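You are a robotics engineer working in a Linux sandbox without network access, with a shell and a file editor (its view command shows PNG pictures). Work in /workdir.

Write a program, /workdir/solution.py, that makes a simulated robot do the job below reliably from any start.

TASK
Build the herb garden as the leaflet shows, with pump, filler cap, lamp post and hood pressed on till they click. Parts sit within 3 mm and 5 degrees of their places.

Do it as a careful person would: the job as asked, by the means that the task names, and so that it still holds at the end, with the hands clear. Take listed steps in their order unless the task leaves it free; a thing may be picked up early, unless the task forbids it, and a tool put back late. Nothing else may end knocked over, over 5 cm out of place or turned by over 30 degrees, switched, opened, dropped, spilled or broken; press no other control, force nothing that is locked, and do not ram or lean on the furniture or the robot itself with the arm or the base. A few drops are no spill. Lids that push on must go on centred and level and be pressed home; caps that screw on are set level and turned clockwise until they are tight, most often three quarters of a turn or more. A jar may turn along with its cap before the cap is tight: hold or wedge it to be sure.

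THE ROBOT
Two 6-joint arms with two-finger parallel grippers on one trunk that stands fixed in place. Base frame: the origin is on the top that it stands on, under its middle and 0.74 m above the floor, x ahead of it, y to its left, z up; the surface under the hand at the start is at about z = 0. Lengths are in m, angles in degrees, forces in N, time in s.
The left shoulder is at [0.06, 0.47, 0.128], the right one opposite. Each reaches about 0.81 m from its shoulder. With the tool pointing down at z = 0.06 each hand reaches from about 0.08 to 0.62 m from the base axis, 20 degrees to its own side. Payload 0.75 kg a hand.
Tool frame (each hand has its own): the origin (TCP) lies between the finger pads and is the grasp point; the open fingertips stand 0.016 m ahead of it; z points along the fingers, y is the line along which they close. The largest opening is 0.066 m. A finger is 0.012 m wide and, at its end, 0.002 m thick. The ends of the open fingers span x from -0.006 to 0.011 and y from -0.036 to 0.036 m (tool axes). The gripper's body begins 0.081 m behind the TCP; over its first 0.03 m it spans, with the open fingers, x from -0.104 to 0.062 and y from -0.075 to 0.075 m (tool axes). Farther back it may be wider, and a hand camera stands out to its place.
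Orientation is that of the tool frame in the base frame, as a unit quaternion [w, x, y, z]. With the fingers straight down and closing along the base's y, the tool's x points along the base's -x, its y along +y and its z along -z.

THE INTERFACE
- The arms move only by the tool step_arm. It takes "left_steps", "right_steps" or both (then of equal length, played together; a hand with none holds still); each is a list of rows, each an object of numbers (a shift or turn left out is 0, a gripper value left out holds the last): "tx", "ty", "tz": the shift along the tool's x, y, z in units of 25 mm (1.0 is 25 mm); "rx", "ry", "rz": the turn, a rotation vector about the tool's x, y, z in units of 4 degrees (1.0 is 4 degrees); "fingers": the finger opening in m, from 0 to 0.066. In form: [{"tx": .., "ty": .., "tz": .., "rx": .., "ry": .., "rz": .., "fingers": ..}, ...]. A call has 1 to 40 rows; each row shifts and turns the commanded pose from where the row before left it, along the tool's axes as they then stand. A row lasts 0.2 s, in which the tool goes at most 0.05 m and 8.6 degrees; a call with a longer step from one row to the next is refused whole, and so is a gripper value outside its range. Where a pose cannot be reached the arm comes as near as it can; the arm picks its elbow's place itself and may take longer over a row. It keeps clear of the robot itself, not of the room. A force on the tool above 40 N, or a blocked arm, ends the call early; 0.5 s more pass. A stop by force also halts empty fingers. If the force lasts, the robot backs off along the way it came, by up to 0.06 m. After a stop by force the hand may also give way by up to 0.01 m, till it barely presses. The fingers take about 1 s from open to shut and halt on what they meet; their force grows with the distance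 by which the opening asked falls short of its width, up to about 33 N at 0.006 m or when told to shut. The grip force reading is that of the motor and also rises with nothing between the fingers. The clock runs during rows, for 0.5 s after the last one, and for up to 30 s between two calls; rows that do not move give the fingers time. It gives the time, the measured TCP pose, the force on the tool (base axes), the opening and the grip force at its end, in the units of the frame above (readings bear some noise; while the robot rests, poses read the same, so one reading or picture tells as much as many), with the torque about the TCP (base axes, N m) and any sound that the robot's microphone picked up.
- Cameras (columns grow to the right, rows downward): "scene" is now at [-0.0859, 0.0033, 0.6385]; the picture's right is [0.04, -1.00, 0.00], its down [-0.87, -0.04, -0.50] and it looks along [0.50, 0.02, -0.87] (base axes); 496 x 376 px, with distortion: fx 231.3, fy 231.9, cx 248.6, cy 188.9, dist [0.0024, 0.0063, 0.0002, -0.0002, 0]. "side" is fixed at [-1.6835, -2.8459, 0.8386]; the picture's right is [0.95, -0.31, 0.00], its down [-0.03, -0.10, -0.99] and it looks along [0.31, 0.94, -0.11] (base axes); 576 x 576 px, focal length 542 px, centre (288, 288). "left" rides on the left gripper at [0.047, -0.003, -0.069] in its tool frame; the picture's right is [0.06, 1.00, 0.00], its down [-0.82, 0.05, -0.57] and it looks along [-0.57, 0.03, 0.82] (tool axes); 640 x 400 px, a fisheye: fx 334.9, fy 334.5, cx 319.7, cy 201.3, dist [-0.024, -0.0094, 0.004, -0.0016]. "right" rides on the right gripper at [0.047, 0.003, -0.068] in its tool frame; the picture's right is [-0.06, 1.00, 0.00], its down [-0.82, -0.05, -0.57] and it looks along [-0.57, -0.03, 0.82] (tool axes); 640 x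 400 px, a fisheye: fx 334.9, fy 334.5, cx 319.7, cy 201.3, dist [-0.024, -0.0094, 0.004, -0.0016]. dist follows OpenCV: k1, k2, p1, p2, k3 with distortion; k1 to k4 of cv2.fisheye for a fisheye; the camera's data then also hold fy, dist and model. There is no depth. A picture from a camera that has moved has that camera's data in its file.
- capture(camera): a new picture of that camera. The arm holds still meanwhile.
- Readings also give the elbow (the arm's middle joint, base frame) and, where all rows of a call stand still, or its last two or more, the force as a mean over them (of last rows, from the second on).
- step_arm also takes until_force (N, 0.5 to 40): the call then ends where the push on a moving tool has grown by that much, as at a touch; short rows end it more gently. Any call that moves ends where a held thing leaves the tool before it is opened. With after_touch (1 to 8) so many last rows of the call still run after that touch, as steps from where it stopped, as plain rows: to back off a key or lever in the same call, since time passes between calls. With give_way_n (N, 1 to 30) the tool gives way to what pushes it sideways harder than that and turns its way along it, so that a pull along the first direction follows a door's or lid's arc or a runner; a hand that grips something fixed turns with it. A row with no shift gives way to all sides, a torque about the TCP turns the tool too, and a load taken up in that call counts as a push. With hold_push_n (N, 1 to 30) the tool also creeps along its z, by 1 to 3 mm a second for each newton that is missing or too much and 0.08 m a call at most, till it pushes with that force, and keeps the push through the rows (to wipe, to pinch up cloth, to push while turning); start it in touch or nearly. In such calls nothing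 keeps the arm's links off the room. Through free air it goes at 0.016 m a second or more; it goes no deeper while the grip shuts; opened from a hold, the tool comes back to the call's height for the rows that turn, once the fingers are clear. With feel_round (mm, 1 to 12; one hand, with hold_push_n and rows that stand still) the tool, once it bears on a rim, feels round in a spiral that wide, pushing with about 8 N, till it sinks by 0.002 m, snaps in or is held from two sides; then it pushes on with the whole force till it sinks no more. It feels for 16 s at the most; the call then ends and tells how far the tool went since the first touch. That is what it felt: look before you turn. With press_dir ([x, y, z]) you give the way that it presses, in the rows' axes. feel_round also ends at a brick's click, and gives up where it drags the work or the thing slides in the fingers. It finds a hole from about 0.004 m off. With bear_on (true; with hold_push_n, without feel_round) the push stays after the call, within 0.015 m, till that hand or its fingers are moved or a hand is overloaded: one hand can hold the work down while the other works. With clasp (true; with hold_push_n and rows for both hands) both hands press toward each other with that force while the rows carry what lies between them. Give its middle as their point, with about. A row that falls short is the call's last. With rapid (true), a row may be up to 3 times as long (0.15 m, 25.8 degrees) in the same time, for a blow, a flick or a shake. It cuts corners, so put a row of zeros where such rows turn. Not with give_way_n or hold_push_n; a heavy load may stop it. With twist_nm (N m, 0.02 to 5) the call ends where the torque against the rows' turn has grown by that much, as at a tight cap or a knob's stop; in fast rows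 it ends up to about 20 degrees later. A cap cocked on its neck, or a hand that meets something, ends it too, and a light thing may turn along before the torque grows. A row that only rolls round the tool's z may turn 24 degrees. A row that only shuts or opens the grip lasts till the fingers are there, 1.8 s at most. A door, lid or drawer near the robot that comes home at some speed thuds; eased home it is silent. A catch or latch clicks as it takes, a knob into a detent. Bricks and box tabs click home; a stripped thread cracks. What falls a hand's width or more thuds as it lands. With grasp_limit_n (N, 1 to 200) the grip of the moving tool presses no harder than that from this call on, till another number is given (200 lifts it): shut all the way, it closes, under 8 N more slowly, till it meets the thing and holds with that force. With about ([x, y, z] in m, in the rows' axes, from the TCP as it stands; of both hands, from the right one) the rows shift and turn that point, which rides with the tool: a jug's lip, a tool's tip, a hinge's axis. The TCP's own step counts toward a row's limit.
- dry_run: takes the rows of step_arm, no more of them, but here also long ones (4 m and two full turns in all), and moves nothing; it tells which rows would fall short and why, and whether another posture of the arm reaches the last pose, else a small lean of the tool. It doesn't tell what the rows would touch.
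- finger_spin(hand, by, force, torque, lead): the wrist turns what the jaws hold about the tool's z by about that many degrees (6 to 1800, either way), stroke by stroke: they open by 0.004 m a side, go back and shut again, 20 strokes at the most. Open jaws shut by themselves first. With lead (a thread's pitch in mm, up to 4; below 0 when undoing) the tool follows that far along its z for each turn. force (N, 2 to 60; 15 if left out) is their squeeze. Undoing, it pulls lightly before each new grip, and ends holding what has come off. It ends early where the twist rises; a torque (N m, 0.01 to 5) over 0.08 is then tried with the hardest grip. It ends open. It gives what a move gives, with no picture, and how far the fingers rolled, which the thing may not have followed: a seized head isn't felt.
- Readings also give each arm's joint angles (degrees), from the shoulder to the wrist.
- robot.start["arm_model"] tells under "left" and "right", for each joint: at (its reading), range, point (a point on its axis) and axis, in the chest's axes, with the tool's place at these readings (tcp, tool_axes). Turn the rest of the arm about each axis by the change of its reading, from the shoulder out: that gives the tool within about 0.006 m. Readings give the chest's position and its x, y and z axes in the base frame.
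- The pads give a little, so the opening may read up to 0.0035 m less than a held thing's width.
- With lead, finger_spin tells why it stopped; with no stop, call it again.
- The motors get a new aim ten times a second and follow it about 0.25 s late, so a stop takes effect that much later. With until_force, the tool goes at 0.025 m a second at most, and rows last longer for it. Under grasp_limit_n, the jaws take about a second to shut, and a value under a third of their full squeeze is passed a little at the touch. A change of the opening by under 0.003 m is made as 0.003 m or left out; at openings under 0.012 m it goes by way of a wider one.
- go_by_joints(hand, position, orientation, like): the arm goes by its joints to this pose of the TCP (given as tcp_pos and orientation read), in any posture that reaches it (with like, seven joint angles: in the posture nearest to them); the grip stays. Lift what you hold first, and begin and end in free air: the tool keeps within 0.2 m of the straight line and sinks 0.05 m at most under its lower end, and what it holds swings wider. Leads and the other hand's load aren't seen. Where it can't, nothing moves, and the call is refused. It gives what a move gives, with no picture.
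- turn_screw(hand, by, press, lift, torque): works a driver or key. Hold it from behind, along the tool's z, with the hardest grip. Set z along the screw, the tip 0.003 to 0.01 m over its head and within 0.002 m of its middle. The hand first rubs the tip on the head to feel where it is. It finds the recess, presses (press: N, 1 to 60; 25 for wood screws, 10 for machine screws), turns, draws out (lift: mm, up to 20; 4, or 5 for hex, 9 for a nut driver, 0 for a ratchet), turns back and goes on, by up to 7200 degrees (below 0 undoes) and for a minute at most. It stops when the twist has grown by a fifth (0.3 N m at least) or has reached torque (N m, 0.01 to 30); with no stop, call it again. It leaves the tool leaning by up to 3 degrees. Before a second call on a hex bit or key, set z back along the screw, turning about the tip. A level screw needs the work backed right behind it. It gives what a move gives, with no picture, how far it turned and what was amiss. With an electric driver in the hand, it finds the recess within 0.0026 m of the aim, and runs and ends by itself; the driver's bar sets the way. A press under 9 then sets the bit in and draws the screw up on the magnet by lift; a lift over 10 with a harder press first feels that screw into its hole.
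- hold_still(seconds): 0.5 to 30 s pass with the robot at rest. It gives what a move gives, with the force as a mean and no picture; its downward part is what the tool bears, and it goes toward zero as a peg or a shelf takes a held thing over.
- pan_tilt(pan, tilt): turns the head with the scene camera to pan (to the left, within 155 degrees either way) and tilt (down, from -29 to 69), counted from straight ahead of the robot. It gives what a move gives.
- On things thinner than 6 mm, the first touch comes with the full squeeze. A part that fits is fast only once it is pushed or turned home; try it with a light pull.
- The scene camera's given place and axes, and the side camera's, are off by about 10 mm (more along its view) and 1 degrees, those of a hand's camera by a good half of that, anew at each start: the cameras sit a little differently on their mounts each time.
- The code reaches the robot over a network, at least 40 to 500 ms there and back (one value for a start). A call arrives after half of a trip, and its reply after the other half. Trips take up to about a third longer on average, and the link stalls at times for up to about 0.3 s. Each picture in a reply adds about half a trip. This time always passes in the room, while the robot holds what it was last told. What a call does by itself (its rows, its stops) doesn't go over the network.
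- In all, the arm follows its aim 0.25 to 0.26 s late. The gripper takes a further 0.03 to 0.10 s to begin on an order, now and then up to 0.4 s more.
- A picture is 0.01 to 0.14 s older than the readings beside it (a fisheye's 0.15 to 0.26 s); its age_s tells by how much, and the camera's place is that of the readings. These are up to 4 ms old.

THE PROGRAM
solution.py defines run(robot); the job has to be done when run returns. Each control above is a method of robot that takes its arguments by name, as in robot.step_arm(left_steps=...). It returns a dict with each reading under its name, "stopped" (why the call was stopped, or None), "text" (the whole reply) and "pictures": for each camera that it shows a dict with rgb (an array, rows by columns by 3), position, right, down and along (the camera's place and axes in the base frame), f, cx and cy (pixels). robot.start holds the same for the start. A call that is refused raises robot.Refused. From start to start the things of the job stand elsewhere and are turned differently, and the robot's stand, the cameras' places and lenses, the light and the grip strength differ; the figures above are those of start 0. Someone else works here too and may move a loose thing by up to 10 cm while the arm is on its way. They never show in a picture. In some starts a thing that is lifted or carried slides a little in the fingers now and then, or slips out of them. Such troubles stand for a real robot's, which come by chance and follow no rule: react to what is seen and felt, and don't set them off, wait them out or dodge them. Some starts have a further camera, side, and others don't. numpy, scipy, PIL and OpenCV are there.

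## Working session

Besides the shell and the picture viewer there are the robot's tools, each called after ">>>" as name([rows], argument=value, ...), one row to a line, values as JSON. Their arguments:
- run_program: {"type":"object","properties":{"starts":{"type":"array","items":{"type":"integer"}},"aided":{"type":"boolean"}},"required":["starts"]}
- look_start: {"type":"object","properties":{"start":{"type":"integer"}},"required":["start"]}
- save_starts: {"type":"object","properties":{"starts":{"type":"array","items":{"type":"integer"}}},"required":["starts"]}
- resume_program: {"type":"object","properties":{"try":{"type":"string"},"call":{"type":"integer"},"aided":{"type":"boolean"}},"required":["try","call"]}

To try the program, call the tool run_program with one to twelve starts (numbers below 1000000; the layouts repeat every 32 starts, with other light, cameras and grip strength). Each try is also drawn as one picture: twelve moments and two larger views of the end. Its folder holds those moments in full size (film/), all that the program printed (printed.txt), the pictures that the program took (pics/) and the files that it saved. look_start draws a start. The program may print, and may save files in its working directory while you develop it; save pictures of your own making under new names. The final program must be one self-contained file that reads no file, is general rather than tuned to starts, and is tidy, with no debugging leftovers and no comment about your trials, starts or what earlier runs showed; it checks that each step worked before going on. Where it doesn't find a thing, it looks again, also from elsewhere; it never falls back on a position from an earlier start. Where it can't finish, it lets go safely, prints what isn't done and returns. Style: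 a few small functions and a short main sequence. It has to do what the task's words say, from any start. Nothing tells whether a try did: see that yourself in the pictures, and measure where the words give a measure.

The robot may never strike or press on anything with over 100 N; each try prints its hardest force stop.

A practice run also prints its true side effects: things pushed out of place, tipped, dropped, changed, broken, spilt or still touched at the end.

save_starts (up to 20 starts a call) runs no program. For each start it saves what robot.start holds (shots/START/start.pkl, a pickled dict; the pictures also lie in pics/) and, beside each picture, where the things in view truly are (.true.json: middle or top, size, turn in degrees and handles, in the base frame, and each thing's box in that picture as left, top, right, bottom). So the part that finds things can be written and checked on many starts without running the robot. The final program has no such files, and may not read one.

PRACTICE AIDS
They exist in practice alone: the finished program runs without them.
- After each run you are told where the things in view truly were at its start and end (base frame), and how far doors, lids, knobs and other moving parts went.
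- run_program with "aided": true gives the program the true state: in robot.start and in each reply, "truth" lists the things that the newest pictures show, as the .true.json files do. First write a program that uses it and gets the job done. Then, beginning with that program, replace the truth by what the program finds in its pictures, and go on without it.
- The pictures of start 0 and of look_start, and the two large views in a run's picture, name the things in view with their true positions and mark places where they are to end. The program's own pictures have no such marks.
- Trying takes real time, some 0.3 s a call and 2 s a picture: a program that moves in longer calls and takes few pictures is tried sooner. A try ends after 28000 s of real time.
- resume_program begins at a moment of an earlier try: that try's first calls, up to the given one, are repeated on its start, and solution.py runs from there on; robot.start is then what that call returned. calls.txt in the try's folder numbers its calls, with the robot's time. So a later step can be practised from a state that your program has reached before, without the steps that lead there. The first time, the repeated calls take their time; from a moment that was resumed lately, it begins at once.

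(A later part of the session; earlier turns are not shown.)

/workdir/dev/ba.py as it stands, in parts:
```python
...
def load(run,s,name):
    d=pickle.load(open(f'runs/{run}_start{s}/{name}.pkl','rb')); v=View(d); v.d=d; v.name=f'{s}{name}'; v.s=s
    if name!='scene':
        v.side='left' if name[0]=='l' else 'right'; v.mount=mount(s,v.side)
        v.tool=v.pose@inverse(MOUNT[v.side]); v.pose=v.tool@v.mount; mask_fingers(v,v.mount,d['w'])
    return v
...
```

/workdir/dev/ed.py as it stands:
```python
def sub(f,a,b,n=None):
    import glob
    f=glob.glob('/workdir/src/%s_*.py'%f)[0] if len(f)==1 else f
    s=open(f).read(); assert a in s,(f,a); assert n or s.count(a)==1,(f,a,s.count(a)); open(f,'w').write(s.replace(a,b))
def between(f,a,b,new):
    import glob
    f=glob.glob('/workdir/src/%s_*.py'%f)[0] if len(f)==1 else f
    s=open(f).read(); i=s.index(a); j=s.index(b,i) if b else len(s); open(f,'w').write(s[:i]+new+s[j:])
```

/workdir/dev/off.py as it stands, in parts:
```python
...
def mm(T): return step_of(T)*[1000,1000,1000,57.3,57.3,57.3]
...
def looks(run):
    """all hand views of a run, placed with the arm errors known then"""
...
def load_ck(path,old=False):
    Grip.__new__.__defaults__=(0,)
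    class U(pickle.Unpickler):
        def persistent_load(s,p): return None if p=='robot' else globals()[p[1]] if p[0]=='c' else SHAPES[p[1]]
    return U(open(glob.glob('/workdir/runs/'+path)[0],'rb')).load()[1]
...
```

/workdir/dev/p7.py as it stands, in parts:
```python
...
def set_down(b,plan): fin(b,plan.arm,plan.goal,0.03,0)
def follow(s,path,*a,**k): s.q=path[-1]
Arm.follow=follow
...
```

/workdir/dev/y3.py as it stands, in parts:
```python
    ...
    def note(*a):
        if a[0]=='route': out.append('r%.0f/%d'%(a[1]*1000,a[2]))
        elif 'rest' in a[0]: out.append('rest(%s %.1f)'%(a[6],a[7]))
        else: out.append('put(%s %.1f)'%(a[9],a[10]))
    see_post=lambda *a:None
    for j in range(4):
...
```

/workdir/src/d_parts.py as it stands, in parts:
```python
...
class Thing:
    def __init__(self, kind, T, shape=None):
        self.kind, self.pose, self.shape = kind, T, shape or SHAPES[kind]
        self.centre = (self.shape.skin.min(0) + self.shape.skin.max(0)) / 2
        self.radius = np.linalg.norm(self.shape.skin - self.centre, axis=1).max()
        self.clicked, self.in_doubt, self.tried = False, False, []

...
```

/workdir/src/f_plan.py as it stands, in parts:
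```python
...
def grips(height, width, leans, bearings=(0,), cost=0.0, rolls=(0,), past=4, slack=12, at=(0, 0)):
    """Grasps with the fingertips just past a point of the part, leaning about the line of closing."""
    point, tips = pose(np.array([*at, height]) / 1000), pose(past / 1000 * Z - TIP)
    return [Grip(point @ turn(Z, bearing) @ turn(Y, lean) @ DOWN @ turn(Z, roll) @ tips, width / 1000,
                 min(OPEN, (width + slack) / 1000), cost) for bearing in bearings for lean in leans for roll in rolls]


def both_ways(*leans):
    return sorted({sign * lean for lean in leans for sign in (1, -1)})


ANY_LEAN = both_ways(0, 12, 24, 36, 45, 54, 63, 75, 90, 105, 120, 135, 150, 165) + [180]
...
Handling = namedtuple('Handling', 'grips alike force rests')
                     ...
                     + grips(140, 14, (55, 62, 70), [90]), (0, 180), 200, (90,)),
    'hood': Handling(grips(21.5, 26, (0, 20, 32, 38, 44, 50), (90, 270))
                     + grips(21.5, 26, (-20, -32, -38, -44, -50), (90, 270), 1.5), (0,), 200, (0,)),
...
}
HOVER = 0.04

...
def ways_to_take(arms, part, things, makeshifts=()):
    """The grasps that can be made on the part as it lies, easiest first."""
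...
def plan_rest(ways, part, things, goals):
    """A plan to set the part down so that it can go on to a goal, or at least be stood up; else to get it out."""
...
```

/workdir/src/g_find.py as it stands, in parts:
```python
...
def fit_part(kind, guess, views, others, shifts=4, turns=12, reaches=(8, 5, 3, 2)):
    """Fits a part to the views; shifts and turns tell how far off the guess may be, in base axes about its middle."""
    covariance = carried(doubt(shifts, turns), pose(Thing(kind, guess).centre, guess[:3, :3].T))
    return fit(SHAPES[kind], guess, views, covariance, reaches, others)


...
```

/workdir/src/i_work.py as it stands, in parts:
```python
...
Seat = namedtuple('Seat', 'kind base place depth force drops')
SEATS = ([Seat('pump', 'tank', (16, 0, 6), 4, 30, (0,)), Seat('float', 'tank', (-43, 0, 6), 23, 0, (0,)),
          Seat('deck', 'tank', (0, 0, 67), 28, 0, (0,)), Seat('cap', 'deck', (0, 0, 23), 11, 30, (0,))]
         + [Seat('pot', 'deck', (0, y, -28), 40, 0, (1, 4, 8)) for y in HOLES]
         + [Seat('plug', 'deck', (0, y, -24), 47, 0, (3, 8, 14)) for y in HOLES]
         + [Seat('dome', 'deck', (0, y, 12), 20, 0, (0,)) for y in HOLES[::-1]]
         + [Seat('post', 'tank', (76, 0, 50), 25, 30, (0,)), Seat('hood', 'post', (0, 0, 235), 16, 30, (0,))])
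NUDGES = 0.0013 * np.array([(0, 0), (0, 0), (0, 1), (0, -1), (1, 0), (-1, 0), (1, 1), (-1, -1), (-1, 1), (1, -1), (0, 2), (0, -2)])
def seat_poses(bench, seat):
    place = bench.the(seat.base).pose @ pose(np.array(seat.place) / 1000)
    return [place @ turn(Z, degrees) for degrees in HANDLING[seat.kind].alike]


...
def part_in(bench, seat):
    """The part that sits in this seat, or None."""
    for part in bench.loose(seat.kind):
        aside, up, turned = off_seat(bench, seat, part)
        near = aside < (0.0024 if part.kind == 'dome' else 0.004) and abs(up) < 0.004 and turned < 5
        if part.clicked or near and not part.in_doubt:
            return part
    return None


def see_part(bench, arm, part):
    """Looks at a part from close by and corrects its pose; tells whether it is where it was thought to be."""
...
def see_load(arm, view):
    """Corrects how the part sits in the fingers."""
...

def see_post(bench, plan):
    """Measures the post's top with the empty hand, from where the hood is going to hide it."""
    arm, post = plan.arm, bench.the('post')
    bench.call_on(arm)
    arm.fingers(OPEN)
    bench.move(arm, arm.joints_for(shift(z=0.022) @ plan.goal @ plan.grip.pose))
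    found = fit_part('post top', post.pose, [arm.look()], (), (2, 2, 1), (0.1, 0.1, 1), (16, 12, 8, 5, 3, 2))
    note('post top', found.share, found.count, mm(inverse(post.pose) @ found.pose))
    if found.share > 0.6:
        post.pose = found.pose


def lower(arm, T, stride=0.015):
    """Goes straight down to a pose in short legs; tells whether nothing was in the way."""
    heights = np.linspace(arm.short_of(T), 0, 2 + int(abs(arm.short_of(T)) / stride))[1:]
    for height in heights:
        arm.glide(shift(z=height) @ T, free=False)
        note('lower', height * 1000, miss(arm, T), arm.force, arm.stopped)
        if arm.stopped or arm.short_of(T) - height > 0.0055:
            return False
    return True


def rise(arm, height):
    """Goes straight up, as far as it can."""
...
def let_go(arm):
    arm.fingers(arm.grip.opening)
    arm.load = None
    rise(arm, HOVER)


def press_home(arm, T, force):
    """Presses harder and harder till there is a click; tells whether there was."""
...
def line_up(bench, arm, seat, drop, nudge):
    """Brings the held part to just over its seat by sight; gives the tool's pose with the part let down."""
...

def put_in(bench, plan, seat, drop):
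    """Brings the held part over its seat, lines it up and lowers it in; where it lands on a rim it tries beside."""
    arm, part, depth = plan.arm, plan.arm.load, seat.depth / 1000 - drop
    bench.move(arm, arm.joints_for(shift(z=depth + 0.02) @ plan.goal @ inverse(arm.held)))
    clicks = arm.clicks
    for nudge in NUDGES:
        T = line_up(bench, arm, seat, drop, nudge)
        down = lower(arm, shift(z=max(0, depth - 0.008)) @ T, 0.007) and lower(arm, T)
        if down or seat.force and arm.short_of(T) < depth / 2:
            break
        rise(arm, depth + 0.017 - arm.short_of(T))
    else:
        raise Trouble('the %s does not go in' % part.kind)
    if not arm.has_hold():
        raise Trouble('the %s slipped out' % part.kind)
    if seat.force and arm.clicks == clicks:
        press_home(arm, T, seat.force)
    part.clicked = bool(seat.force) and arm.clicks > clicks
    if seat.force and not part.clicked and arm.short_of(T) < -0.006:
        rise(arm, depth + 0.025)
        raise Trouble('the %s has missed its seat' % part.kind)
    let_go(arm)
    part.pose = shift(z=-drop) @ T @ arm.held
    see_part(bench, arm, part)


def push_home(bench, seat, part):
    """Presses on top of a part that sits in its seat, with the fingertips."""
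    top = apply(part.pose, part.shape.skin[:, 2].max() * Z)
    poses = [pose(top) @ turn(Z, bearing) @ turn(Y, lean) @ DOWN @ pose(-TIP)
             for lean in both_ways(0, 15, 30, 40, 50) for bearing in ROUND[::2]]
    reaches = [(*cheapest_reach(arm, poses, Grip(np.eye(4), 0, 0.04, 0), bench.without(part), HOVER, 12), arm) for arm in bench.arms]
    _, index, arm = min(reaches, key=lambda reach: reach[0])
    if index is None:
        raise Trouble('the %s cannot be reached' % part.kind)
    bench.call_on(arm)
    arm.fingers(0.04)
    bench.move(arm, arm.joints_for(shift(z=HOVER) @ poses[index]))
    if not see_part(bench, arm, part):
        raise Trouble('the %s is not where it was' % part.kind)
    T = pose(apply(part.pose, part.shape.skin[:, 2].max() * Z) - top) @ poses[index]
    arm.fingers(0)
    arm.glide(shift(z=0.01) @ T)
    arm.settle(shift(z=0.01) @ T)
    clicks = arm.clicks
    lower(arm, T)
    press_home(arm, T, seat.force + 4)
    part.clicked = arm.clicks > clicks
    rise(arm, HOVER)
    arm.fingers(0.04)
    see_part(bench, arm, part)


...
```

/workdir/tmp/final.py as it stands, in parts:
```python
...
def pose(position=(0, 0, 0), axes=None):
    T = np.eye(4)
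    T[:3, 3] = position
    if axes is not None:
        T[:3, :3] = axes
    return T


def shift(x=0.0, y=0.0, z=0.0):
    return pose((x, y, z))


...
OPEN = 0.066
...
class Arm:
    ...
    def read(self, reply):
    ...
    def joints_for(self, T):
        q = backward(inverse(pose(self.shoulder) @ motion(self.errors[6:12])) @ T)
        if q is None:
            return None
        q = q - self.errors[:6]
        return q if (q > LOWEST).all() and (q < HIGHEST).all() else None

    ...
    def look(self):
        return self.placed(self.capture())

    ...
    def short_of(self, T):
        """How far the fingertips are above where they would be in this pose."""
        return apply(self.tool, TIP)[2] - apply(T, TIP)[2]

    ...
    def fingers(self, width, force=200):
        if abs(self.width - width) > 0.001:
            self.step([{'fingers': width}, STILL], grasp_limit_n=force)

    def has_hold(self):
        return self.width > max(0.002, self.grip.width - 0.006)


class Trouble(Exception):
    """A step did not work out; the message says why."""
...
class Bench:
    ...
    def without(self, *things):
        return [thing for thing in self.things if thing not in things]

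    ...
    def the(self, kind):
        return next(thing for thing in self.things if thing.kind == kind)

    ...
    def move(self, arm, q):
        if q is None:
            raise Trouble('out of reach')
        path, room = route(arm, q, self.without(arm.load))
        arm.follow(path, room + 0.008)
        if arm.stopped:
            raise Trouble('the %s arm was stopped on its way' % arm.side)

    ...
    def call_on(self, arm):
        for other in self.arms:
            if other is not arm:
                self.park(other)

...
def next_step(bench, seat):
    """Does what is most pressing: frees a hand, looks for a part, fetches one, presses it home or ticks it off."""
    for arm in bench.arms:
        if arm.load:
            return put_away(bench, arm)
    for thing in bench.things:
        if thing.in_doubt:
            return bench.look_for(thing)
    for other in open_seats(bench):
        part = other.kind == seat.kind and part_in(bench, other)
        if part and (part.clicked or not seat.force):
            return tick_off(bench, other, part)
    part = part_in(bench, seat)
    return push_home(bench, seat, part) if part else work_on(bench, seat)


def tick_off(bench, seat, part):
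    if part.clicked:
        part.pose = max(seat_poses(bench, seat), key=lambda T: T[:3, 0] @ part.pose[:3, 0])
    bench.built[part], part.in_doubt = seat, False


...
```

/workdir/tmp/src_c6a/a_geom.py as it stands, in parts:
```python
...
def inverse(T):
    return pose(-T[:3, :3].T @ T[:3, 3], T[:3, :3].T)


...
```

```bash
cd /workdir && cp -r src tmp/src_c8b
cat > /tmp/e4.py <<'E'
exec(open('/workdir/dev/ed.py').read())
between('f',"    'hood': Handling(","HOVER = 0.04","""    'hood': Handling([grip for side in (1, -1) for grip in grips(8, 50, (26, 32, 38, 44), [90 * side], at=(-76, 23 * side))],
                     (0,), 200, (0,)),
}
# Grasps that serve only to move a long part to where it can be taken properly.
MAKESHIFTS = {
    'float': [grip for height in (10, 28, 45, 60) for grip in grips(height, 18 if height < 35 else 6, ANY_LEAN, cost=1, slack=8)],
    'post': [grip for height in range(50, 231, 30) for width, bearing in ((24, 0), (14, 90))
             for grip in grips(height, width, both_ways(*range(45, 136, 15)), [bearing], 1 + abs(height - 140) / 30, past=1)],
    'hood': [grip for y in (-70, -35, 35, 70) for grip in grips(9, 50, both_ways(0, 15, 30, 45), (90, 270), abs(y) / 30, at=(-76, y))]
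    + grips(9, 24, both_ways(0, 15), (0, 180), 1, at=(-32, 0)),
}
""")
sub('i',"Seat('hood', 'post', (0, 0, 235), 16, 30, (0,))","Seat('hood', 'post', (0, 0, 235), 16, 30, (4,))")
between('i','def see_post(','def lower(','''def see_post(bench, arm):
    """Measures the post's top from straight above, since the hood is going to hide it."""
    post = bench.the('post')
    bench.call_on(arm)
    arm.fingers(OPEN)
    bench.move(arm, arm.joints_for(post.pose @ grips(275, 0, [40], [90 * arm.outward])[0].pose))
    found = fit_part('post top', post.pose, [arm.look()], (), (2, 2, 1), (0.1, 0.1, 1), (16, 12, 8, 5, 3, 2))
    note('post top', found.share, found.count, mm(inverse(post.pose) @ found.pose))
    if found.share > 0.55:
        post.pose = found.pose


''')
sub('i',"see_post(bench, plan)","see_post(bench, plan.arm)")
between('i','def put_in(','def push_home','''def enter(arm, seat, T, depth):
    """Lowers the held part into its seat; tells whether it went in. The hood would tilt on a rim, so that is looked at."""
    mouth = shift(z=max(0, depth - 0.008)) @ T
    if not lower(arm, mouth, 0.007):
        return False
    if seat.kind == 'hood':
        height = (mouth @ arm.held)[2, 3]
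        if not see_load(arm, arm.look()) or arm.load.pose[2, 3] > height + 0.005:
            return False
        note('entered', (arm.load.pose[2, 3] - height) * 1000)
    return lower(arm, T)


def put_in(bench, plan, seat, drop):
    """Brings the held part over its seat, lines it up and lowers it in; where it lands on a rim it tries beside."""
    arm, part, depth = plan.arm, plan.arm.load, seat.depth / 1000 - drop
    bench.move(arm, arm.joints_for(shift(z=depth + 0.02) @ plan.goal @ inverse(arm.held)))
    clicks, force = arm.clicks, 0 if drop else seat.force
    for nudge in NUDGES:
        T = line_up(bench, arm, seat, drop, nudge)
        if enter(arm, seat, T, depth) or force and arm.short_of(T) < depth / 2:
            break
        rise(arm, depth + 0.017 - arm.short_of(T))
    else:
        raise Trouble('the %s does not go in' % part.kind)
    if not arm.has_hold():
        raise Trouble('the %s slipped out' % part.kind)
    if force and arm.clicks == clicks:
        press_home(arm, T, force)
    part.clicked, part.pushes = bool(seat.force) and arm.clicks > clicks, 0
    if force and not part.clicked and arm.short_of(T) < -0.006:
        rise(arm, depth + 0.025)
        raise Trouble('the %s has missed its seat' % part.kind)
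    let_go(arm)
    part.pose = shift(z=0 if seat.force else -drop) @ T @ arm.held
    see_part(bench, arm, part)


''')
sub('i',"    part.clicked = arm.clicks > clicks\n    rise(arm, HOVER)","    part.clicked, part.pushes = arm.clicks > clicks, part.pushes + 1\n    rise(arm, HOVER)")
sub('d',"self.clicked, self.in_doubt, self.tried = False, False, []","self.clicked, self.in_doubt, self.tried, self.pushes = False, False, [], 0")
sub('j',"push_home(bench, seat, part) if part else","push_home(bench, seat, part) if part and part.pushes < 2 else")
sub('j',"max(seat_poses(bench, seat), key=lambda T: T[:3, 0] @ part.pose[:3, 0])","seat_poses(bench, seat)[0]")
sub('i',"and abs(up) < 0.004 and turned < 5","and -0.004 < up < (0.008 if seat.force else 0.004)")
sub('i',"if part.clicked or near and not part.in_doubt:","if part.clicked or near and turned < (7 if seat.force else 5) and not part.in_doubt:")
E
python /tmp/e4.py; sed -n '/^def part_in/,/^def see_part/p' src/i_work.py
sed -i 's/see_post=lambda \*a:None/pass/' dev/y3.py; sed -i 's/^def follow(s,path/def see_post(b,arm): b.call_on(arm); arm.width=OPEN; b.move(arm,arm.joints_for(b.the("post").pose@grips(275,0,[40],[90*arm.outward])[0].pose))\ndef follow(s,path/' dev/p7.py
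timeout 550 python dev/y3.py hood 0 24; cat > /tmp/t.py <<'E'
exec(open('/workdir/dev/off.py').read())
b=load_ck('022_start119/ck_s0.pkl'); L=looks('022_start119'); d=L[max(L)]
for k,T in d['things']:
    if k=='float': p=b.the('float'); p.pose=T; print(mm(T))
for ms in ((),MAKESHIFTS['float']):
    w=ways_to_take(b.arms,p,b.without(p),ms); print([(x.arm.side,round(x.cost,1)) for x in w][:5])
pl=plan_rest(w,p,b.without(p),seat_poses(b,SEATS[1])); print(pl and (pl.cost,mm(pl.goal)))
E
python /tmp/t.py
```

```text
def part_in(bench, seat):
    """The part that sits in this seat, or None."""
    for part in bench.loose(seat.kind):
        aside, up, turned = off_seat(bench, seat, part)
        near = aside < (0.0024 if part.kind == 'dome' else 0.004) and -0.004 < up < (0.008 if seat.force else 0.004)
        if part.clicked or near and turned < (7 if seat.force else 5) and not part.in_doubt:
            return part
    return None


def see_part(bench, arm, part):
hood [128.  -3.  21.] yaw 1 tilt 9 2s put(right 4.5) r12/4
hood [ 436. -401.   28.] yaw 263 tilt 0 1s put(right 2.7)
hood [ 317. -227.   28.] yaw 141 tilt 0 2s put(right 3.2) r12/5
hood [ 451. -291.   28.] yaw 224 tilt 0 1s put(right 2.5)
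hood [ 408. -289.   28.] yaw 19 tilt 0 1s put(right 2.5)
hood [ 232. -307.   28.] yaw 33 tilt 0 1s put(right 2.6)
hood [ 97. -61.  12.] yaw 334 tilt 0 5s put(right 3.9) r12/5 r12/9
hood [ 469. -354.   28.] yaw 262 tilt 0 1s put(right 2.6)
hood [467. 132.  28.] yaw 5 tilt 0 1s put(left 2.5)
hood [439. 139.  28.] yaw 345 tilt 0 2s put(left 2.5) r12/3
hood [ 303. -272.   28.] yaw 87 tilt 0 1s put(right 2.5)
hood [ 450. -291.   28.] yaw 45 tilt 0 1s put(right 2.5)
hood [  54. -212.   12.] yaw 28 tilt 0 4s rest(right 3.0) r12/3 put(right 2.5)
hood [ 344. -264.   28.] yaw 253 tilt 0 3s rest(right 2.9) r12/4 put(right 2.5)
hood [ 475. -348.   28.] yaw 311 tilt 0 1s put(right 2.6)
hood [  77. -203.   27.] yaw 155 tilt 0 3s rest(right 2.3) put(right 2.5)
hood [ 437. -279.   28.] yaw 51 tilt 0 1s put(right 2.5)
hood [ 310. -309.   28.] yaw 189 tilt 0 3s rest(right 3.0) put(right 2.5)
hood [ 286. -369.   28.] yaw 353 tilt 0 1s put(right 4.3)
hood [ 307. -416.   27.] yaw 278 tilt 0 2s rest(right 3.2) put(right 2.5)
hood [ 130. -199.   28.] yaw 23 tilt 0 1s put(right 1.9) r12/2
hood [ 377. -370.   28.] yaw 142 tilt 0 1s put(right 2.5)
hood [ 443. -151.   28.] yaw 329 tilt 0 3s rest(right 3.0) put(right 2.5)
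hood [ 414. -141.   28.] yaw 356 tilt 0 1s put(right 2.5)
[241.98  90.48  31.85  87.77 -27.48 -22.8 ]
[]
[('left', np.float64(6.5))]
(np.float64(11.847689345096871), array([ 617.04,  409.84,    9.19,   28.52, -100.34,  -89.54]))
```

```bash
cd /workdir && ls && ls dev && cat dev/mk && cat dev/build.sh && cat dev/x5.py && wc -l src/*.py
```

```text
__pycache__
dev
pics
runs
shots
solution.py
src
start0
tmp
aid.py
ba.py
ba2.py
build.sh
c1.py
c2.py
cov.py
crops.py
e1.py
e2.py
e3.py
ed.py
ends.py
f1.py
f2.py
f3.py
f4.py
final.py
fingfit.py
h1.py
h2.py
h3.py
head.py
k1.py
k2.py
kin0.py
lg
lib0.py
lib1.py
m1.py
m10.py
m11.py
m2.py
m3.py
m4.py
m5.py
m6.py
m7.py
m8.py
m9.py
mk
mod0.py
mont.py
off.py
p1.py
p2.py
p3.py
p4.py
p5.py
p6.py
p7.py
p8.py
q1.py
q2.py
r.py
seg
show.py
sim.py
t1.py
t2.py
t3.py
t4.py
u1.py
u2.py
u3.py
u4.py
u5.py
u6.py
u7.py
u8.py
u9.py
v1.py
v2.py
v3.py
v4.py
va
vis0.py
w1.py
w2.py
w3.py
w4.py
w5.py
w6.py
w7.py
w8.py
x1.py
x2.py
x3.py
x4.py
x5.py
x6.py
x7.py
y1.py
y2.py
y3.py
#!/bin/bash
# mk            -> fresh logged build;  mk RUN i -> resume after seat i
cd /workdir; if [ -n "$1" ]; then echo "def run(robot): resumed(robot,'$1',$2)" > dev/r.py; grep "CHECKPOINT s$2\$" runs/$1/log.txt; else : > dev/r.py; fi
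dev/build.sh dev/head.py dev/aid.py dev/x5.py dev/r.py
#!/bin/bash
cd /workdir; cat src/[a-z]_*.py "$@" > solution.py; python -m py_compile solution.py && wc -l solution.py
def review(b,seat):
    for p in b.loose(seat.kind):
        o=off_seat(b,seat,p)
        if o[0]<0.03: note('off seat',p.kind,o[0]*1000,o[1]*1000,o[2],p.clicked)
def say_parts(b):
    for p in b.loose(): log('   part',p.kind,p.middle*1000,'tilt %.0f'%angle(p.pose[:3,2],Z),'yaw %.0f'%heading(p.pose[:3,0]))
    log('MISSING',b.missing())
_next_step=next_step
def next_step(b,seat):
    _next_step(b,seat)
    if seat not in open_seats(b): checkpoint('s%d'%SEATS.index(seat))
def go(b):
    try:
        build(b); log('GAVE UP '+open_seats(b)[0].kind if open_seats(b) else 'DONE')
    except Exception: log(traceback.format_exc())
    ROBOT.cap+=60
    try: stand_back(b)
    except Exception: log(traceback.format_exc())
    log('cpu %.0f'%time.process_time())
def fresh(robot):
    global ROBOT,BENCH
    ROBOT=Logged(robot); BENCH=b=Bench(ROBOT)
    try: b.survey()
    except Exception: return log(traceback.format_exc())
    say_parts(b); checkpoint('s-1'); go(b)
def resumed(robot,run,i):
    global ROBOT,BENCH
    ROBOT=Logged(robot); b,=restore('/workdir/runs/%s/ck_s%d.pkl'%(run,i))
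    for a in b.arms: a.read(robot.start)
    ROBOT.cap=ROBOT.n+45*(17-i)+60
    go(b)
run=fresh
   66 src/a_geom.py
   54 src/b_kin.py
  272 src/c_view.py
   76 src/d_parts.py
  221 src/e_arm.py
  301 src/f_plan.py
  339 src/g_find.py
  197 src/h_job.py
  288 src/i_work.py
   92 src/j_main.py
 1906 total
```

```bash
cd /workdir && cat src/i_work.py src/j_main.py
```

```text
# ---------------------------------------------------------------- handling

# A seat: the part's place on its base (mm), how far it goes in (mm), the force that makes it click,
# and the heights (mm) from which it may be let go where the fingers cannot follow it all the way.
Seat = namedtuple('Seat', 'kind base place depth force drops')
SEATS = ([Seat('pump', 'tank', (16, 0, 6), 4, 30, (0,)), Seat('float', 'tank', (-43, 0, 6), 23, 0, (0,)),
          Seat('deck', 'tank', (0, 0, 67), 28, 0, (0,)), Seat('cap', 'deck', (0, 0, 23), 11, 30, (0,))]
         + [Seat('pot', 'deck', (0, y, -28), 40, 0, (1, 4, 8)) for y in HOLES]
         + [Seat('plug', 'deck', (0, y, -24), 47, 0, (3, 8, 14)) for y in HOLES]
         + [Seat('dome', 'deck', (0, y, 12), 20, 0, (0,)) for y in HOLES[::-1]]
         + [Seat('post', 'tank', (76, 0, 50), 25, 30, (0,)), Seat('hood', 'post', (0, 0, 235), 16, 30, (4,))])
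NUDGES = 0.0013 * np.array([(0, 0), (0, 0), (0, 1), (0, -1), (1, 0), (-1, 0), (1, 1), (-1, -1), (-1, 1), (1, -1), (0, 2), (0, -2)])


def seat_poses(bench, seat):
    place = bench.the(seat.base).pose @ pose(np.array(seat.place) / 1000)
    return [place @ turn(Z, degrees) for degrees in HANDLING[seat.kind].alike]


def off_seat(bench, seat, part):
    """How far a part is from its seat: sideways and upward in metres, and turned in degrees."""
    poses = seat_poses(bench, seat)
    offset = part.middle - apply(poses[0], part.centre)
    twist = 0 if len(poses) > 2 else min(angle(T[:3, 0], part.pose[:3, 0]) for T in poses)
    return np.hypot(*offset[:2]), offset[2], max(twist, angle(poses[0][:3, 2], part.pose[:3, 2]))


def part_in(bench, seat):
    """The part that sits in this seat, or None."""
    for part in bench.loose(seat.kind):
        aside, up, turned = off_seat(bench, seat, part)
        near = aside < (0.0024 if part.kind == 'dome' else 0.004) and -0.004 < up < (0.008 if seat.force else 0.004)
        if part.clicked or near and turned < (7 if seat.force else 5) and not part.in_doubt:
            return part
    return None


def see_part(bench, arm, part):
    """Looks at a part from close by and corrects its pose; tells whether it is where it was thought to be."""
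    view, others = arm.look(), bench.without(part)
    found = fit_part(part.kind, part.pose, [view], others, (3, 3, 1.5), (2, 2, 4), (12, 8, 5, 3, 2))
    note('see', part.kind, found.share, found.count, (Thing(part.kind, found.pose).middle - part.middle) * 1000)
    part.in_doubt = found.share < 0.42 or found.count < 25
    if not part.in_doubt:
        part.pose = right_way_round(part.kind, found.pose, [view], others)
        part.in_doubt = part.pose is not found.pose
    return not part.in_doubt


def see_load(arm, view):
    """Corrects how the part sits in the fingers."""
    part = arm.load
    covariance = carried(doubt([2.5, 0.7, 2.5], [2, 6, 2]), inverse(arm.held))
    found = fit(part.shape, part.pose, [view], covariance, (12, 8, 5, 3, 2))
    if found.share < 0.55:
        wide = carried(doubt([5, 0.7, 5], [3, 15, 3]), inverse(arm.held))
        found = max(found, fit_from_afar(part.shape, part.pose, view, wide, 2000), key=merit)
    note('load', part.kind, found.share, found.count, mm(inverse(arm.tool) @ found.pose @ inverse(arm.held)))
    if found.share > 0.4:
        part.pose, arm.held = found.pose, inverse(arm.tool) @ found.pose
    return found.share > 0.4 and arm.has_hold()


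def see_base(bench, base, view):
    """Corrects the pose of all that is built so far from the part that the next one goes on."""
    found = fit_part(base.kind, base.pose, [view], bench.without(base), (2, 2, 0.5), (0.1, 0.1, 0.5), (12, 8, 5, 3, 2))
    note('base', base.kind, found.share, found.count, mm(inverse(base.pose) @ found.pose))
    if found.share > 0.5 and found.count > 11:
        bench.shift_built(base, found.pose)
    elif found.share < 0.3 and found.count > 40:
        bench.the('tank').in_doubt = True
        raise Trouble('the %s is not where it was' % base.kind)


def see_post(bench, arm):
    """Measures the post's top from straight above, since the hood is going to hide it."""
    post = bench.the('post')
    bench.call_on(arm)
    arm.fingers(OPEN)
    bench.move(arm, arm.joints_for(post.pose @ grips(275, 0, [40], [90 * arm.outward])[0].pose))
    found = fit_part('post top', post.pose, [arm.look()], (), (2, 2, 1), (0.1, 0.1, 1), (16, 12, 8, 5, 3, 2))
    note('post top', found.share, found.count, mm(inverse(post.pose) @ found.pose))
    if found.share > 0.55:
        post.pose = found.pose


def lower(arm, T, stride=0.015):
    """Goes straight down to a pose in short legs; tells whether nothing was in the way."""
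    heights = np.linspace(arm.short_of(T), 0, 2 + int(abs(arm.short_of(T)) / stride))[1:]
    for height in heights:
        arm.glide(shift(z=height) @ T, free=False)
        note('lower', height * 1000, miss(arm, T), arm.force, arm.stopped)
        if arm.stopped or arm.short_of(T) - height > 0.0055:
            return False
    return True


def rise(arm, height):
    """Goes straight up, as far as it can."""
    for part in (1, 0.7, 0.4):
        path = arm.line(arm.tool, shift(z=part * height) @ arm.tool)
        if path:
            return arm.follow(path, 0.012)
    return None


def take(bench, plan, part):
    arm, grip = plan.arm, plan.grip
    bench.call_on(arm)
    arm.fingers(grip.opening)
    bench.move(arm, arm.joints_for(shift(z=HOVER) @ part.pose @ grip.pose))
    if not see_part(bench, arm, part):
        raise Trouble('the %s is not where it was' % part.kind)
    T, part.in_doubt = part.pose @ grip.pose, True
    part.tried.append(T)
    arm.glide(shift(z=0.022) @ T)
    arm.settle(shift(z=0.022) @ T, height=0.004)
    if not lower(arm, T, 0.012):
        rise(arm, HOVER)
        raise Trouble('the fingers met something at the %s' % part.kind)
    arm.settle(T, tries=3)
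    arm.fingers(0, HANDLING[part.kind].force)
    note('gripped', arm.width * 1000, grip.width * 1000, miss(arm, T))
    arm.grip = grip
    if not arm.has_hold() or arm.width > grip.width + 0.003:
        let_go(arm)
        raise Trouble('the %s was not gripped well' % part.kind)
    arm.load, arm.held, arm.source = part, inverse(arm.tool) @ part.pose, part.pose
    arm.held[1, 3] -= (arm.held @ grip.pose)[1, 3]
    rise(arm, HOVER)
    if arm.stopped or not arm.has_hold():
        raise Trouble('the %s did not come along' % part.kind)


def aim_for(bench, arm, goals, height):
    """The tool's pose that brings the part, as it now sits in the fingers, to the handiest of the goals."""
    as_held = arm.grip._replace(pose=inverse(arm.held))
    nearest = sorted(goals, key=lambda T: -np.trace(T[:3, :3].T @ arm.load.pose[:3, :3]))
    for some in (nearest[:1], nearest):
        index = cheapest_reach(arm, some, as_held, bench.without(arm.load), height, 30)[1]
        if index is not None:
            return some[index] @ as_held.pose
    return nearest[0] @ as_held.pose


def let_go(arm):
    arm.fingers(arm.grip.opening)
    arm.load = None
    rise(arm, HOVER)


def press_home(arm, T, force):
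    """Presses harder and harder till there is a click; tells whether there was."""
    clicks = arm.clicks
    for push in np.linspace(force / 5, force, 5):
        arm.press(T, push)
        note('press', push, miss(arm, T), arm.force, arm.stopped, arm.clicks - clicks)
        if arm.clicks > clicks or arm.stopped:
            break
    arm.press(T, 0)
    return arm.clicks > clicks


def line_up(bench, arm, seat, drop, nudge):
    """Brings the held part to just over its seat by sight; gives the tool's pose with the part let down."""
    above = seat.depth / 1000 - drop + 0.005
    for tries in (2, 5):
        view = arm.look()
        if not see_load(arm, view):
            raise Trouble('the %s has shifted in the fingers' % seat.kind)
        if seat.base != 'post':
            see_base(bench, bench.the(seat.base), view)
        T = aim_for(bench, arm, [shift(*nudge, drop) @ goal for goal in seat_poses(bench, seat)], above)
        arm.glide(shift(z=above) @ T)
        arm.settle(shift(z=above) @ T, 0.0006, 0.002, tries)
        note('above', miss(arm, T))
    return T


def enter(arm, seat, T, depth):
    """Lowers the held part into its seat; tells whether it went in. The hood would tilt on a rim, so that is looked at."""
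    mouth = shift(z=max(0, depth - 0.008)) @ T
    if not lower(arm, mouth, 0.007):
        return False
    if seat.kind == 'hood':
        height = (mouth @ arm.held)[2, 3]
        if not see_load(arm, arm.look()) or arm.load.pose[2, 3] > height + 0.005:
            return False
        note('entered', (arm.load.pose[2, 3] - height) * 1000)
    return lower(arm, T)


def put_in(bench, plan, seat, drop):
    """Brings the held part over its seat, lines it up and lowers it in; where it lands on a rim it tries beside."""
    arm, part, depth = plan.arm, plan.arm.load, seat.depth / 1000 - drop
    bench.move(arm, arm.joints_for(shift(z=depth + 0.02) @ plan.goal @ inverse(arm.held)))
    clicks, force = arm.clicks, 0 if drop else seat.force
    for nudge in NUDGES:
        T = line_up(bench, arm, seat, drop, nudge)
        if enter(arm, seat, T, depth) or force and arm.short_of(T) < depth / 2:
            break
        rise(arm, depth + 0.017 - arm.short_of(T))
    else:
        raise Trouble('the %s does not go in' % part.kind)
    if not arm.has_hold():
        raise Trouble('the %s slipped out' % part.kind)
    if force and arm.clicks == clicks:
        press_home(arm, T, force)
    part.clicked, part.pushes = bool(seat.force) and arm.clicks > clicks, 0
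    if force and not part.clicked and arm.short_of(T) < -0.006:
        rise(arm, depth + 0.025)
        raise Trouble('the %s has missed its seat' % part.kind)
    let_go(arm)
    part.pose = shift(z=0 if seat.force else -drop) @ T @ arm.held
    see_part(bench, arm, part)


def push_home(bench, seat, part):
    """Presses on top of a part that sits in its seat, with the fingertips."""
    top = apply(part.pose, part.shape.skin[:, 2].max() * Z)
    poses = [pose(top) @ turn(Z, bearing) @ turn(Y, lean) @ DOWN @ pose(-TIP)
             for lean in both_ways(0, 15, 30, 40, 50) for bearing in ROUND[::2]]
    reaches = [(*cheapest_reach(arm, poses, Grip(np.eye(4), 0, 0.04, 0), bench.without(part), HOVER, 12), arm) for arm in bench.arms]
    _, index, arm = min(reaches, key=lambda reach: reach[0])
    if index is None:
        raise Trouble('the %s cannot be reached' % part.kind)
    bench.call_on(arm)
    arm.fingers(0.04)
    bench.move(arm, arm.joints_for(shift(z=HOVER) @ poses[index]))
    if not see_part(bench, arm, part):
        raise Trouble('the %s is not where it was' % part.kind)
    T = pose(apply(part.pose, part.shape.skin[:, 2].max() * Z) - top) @ poses[index]
    arm.fingers(0)
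    arm.glide(shift(z=0.01) @ T)
    arm.settle(shift(z=0.01) @ T)
    clicks = arm.clicks
    lower(arm, T)
    press_home(arm, T, seat.force + 4)
    part.clicked, part.pushes = arm.clicks > clicks, part.pushes + 1
    rise(arm, HOVER)
    arm.fingers(0.04)
    see_part(bench, arm, part)


def set_down(bench, plan):
    """Sets the held part down at the plan's goal."""
    arm, part = plan.arm, plan.arm.load
    bench.move(arm, arm.joints_for(shift(z=0.03) @ plan.goal @ inverse(arm.held)))
    see_load(arm, arm.look())
    T = aim_for(bench, arm, [plan.goal], 0.03)
    arm.glide(shift(z=0.02) @ T)
    if lower(arm, T, 0.01):
        arm.settle(shift(z=-0.001) @ T, 0.003, 0.002, 2)
    let_go(arm)
    see_part(bench, arm, part)


def work_on(bench, seat):
    """Does the next thing that brings a part nearer to this seat."""
    goals = seat_poses(bench, seat)
    parts = sorted(bench.loose(seat.kind), key=lambda part: np.linalg.norm(part.middle - goals[0][:3, 3]) - part.pose[2, 2])
    if not parts:
        return bench.look_everywhere()
    parts = [part for part in parts if np.linalg.norm(part.pose[:3, 3] - goals[0][:3, 3]) < 0.035] or parts
    for part in parts:
        ways = ways_to_take(bench.arms, part, bench.without(part))
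        for drop in np.array(seat.drops) / 1000:
            plan = plan_move(ways, [shift(z=drop) @ T for T in goals], bench.without(part), seat.depth / 1000 + 0.02 - drop)
            if plan:
                note('=====', seat.kind, seat.place[1], 'drop', drop, 'from', part.middle * 1000, 'tilt', angle(part.pose[:3, 2], Z), plan.arm.side, plan.cost, 'leans', angle((part.pose @ plan.grip.pose)[:3, 2], -Z), angle((plan.goal @ plan.grip.pose)[:3, 2], -Z))
                if seat.base == 'post':
                    see_post(bench, plan.arm)
                take(bench, plan, part)
                return put_in(bench, plan, seat, drop)
    goals = [shift(z=seat.drops[-1] / 1000) @ T for T in goals]
    neighbours = [(gap(other.shape, other.pose, parts), other) for other in bench.loose() if other not in parts]
    for part in parts + [other for room, other in sorted(neighbours, key=lambda item: item[0]) if room < AMPLE]:
        things = bench.without(part)
        ways = ways_to_take(bench.arms, part, things, MAKESHIFTS.get(part.kind, ()))
        plan = plan_rest(ways, part, things, goals if part in parts else [])
        if plan:
            note('===== rest', part.kind, 'from', part.middle * 1000, 'tilt', angle(part.pose[:3, 2], Z), plan.arm.side, plan.cost, 'tilt', angle(plan.goal[:3, 2], Z), plan.goal[:3, 3] * 1000, 'leans', angle((part.pose @ plan.grip.pose)[:3, 2], -Z), angle((plan.goal @ plan.grip.pose)[:3, 2], -Z))
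            take(bench, plan, part)
            return set_down(bench, plan)
    parts[0].in_doubt = True
    raise Trouble('the %s cannot be reached' % seat.kind)


# ---------------------------------------------------------------- the job

MOST_STEPS = 20


def put_away(bench, arm):
    """Frees a hand: sets what it still holds down in the open, or else back where it came from."""
    part = arm.load
    arm.step([STILL] * 6)
    if not arm.has_hold():
        return let_go(arm)
    see_load(arm, arm.look())
    way, things = Plan(0, arm, arm.grip._replace(pose=inverse(arm.held)), None), bench.without(part)
    for tilt in HANDLING[part.kind].rests + (180,):
        for plan in plans_to_rest([way], part, things, tilt):
            return set_down(bench, plan)
    return set_down(bench, way._replace(goal=arm.source))


def drop_off(arm):
    """Lowers what the hand holds till it bears on something, and lets go."""
    for _ in range(40):
        T = shift(z=-0.01) @ arm.tool
        if arm.line(arm.tool, T) is None or not lower(arm, T):
            break
    let_go(arm)


def next_step(bench, seat):
    """Does what is most pressing: frees a hand, looks for a part, fetches one, presses it home or ticks it off."""
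    for arm in bench.arms:
        if arm.load:
            return put_away(bench, arm)
    for thing in bench.things:
        if thing.in_doubt:
            return bench.look_for(thing)
    review(bench, seat)
    for other in open_seats(bench):
        part = other.kind == seat.kind and part_in(bench, other)
        if part and (part.clicked or not seat.force):
            return tick_off(bench, other, part)
    part = part_in(bench, seat)
    return push_home(bench, seat, part) if part and part.pushes < 2 else work_on(bench, seat)


def tick_off(bench, seat, part):
    if part.clicked:
        part.pose = seat_poses(bench, seat)[0]
    bench.built[part], part.in_doubt = seat, False


def open_seats(bench):
    return [seat for seat in SEATS if seat not in bench.built.values()]


def build(bench):
    """Fills the seats in their order, and gives up at one that takes too many steps."""
    steps = Counter()
    while open_seats(bench) and max(steps.values(), default=0) < MOST_STEPS:
        seat = open_seats(bench)[0]
        steps[seat] += 1
        try:
            next_step(bench, seat)
        except (Trouble, bench.robot.Refused) as trouble:
            note('TROUBLE', str(trouble))
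            print('Trying again:', trouble)
            if any(arm.stopped for arm in bench.arms):
                bench.doubt_domes()


def stand_back(bench):
    for arm in bench.arms:
        try:
            if arm.load:
                drop_off(arm)
            bench.park(arm)
        except (Trouble, bench.robot.Refused):
            rise(arm, 0.1)


def run(robot):
    bench = Bench(robot)
    try:
        bench.survey()
        build(bench)
    except Exception as trouble:
        print('Stopped:', trouble)
    stand_back(bench)
    left = [seat.kind for seat in open_seats(bench)]
    print('Not done: ' + ', '.join(left) if left else 'The herb garden is built.')
```

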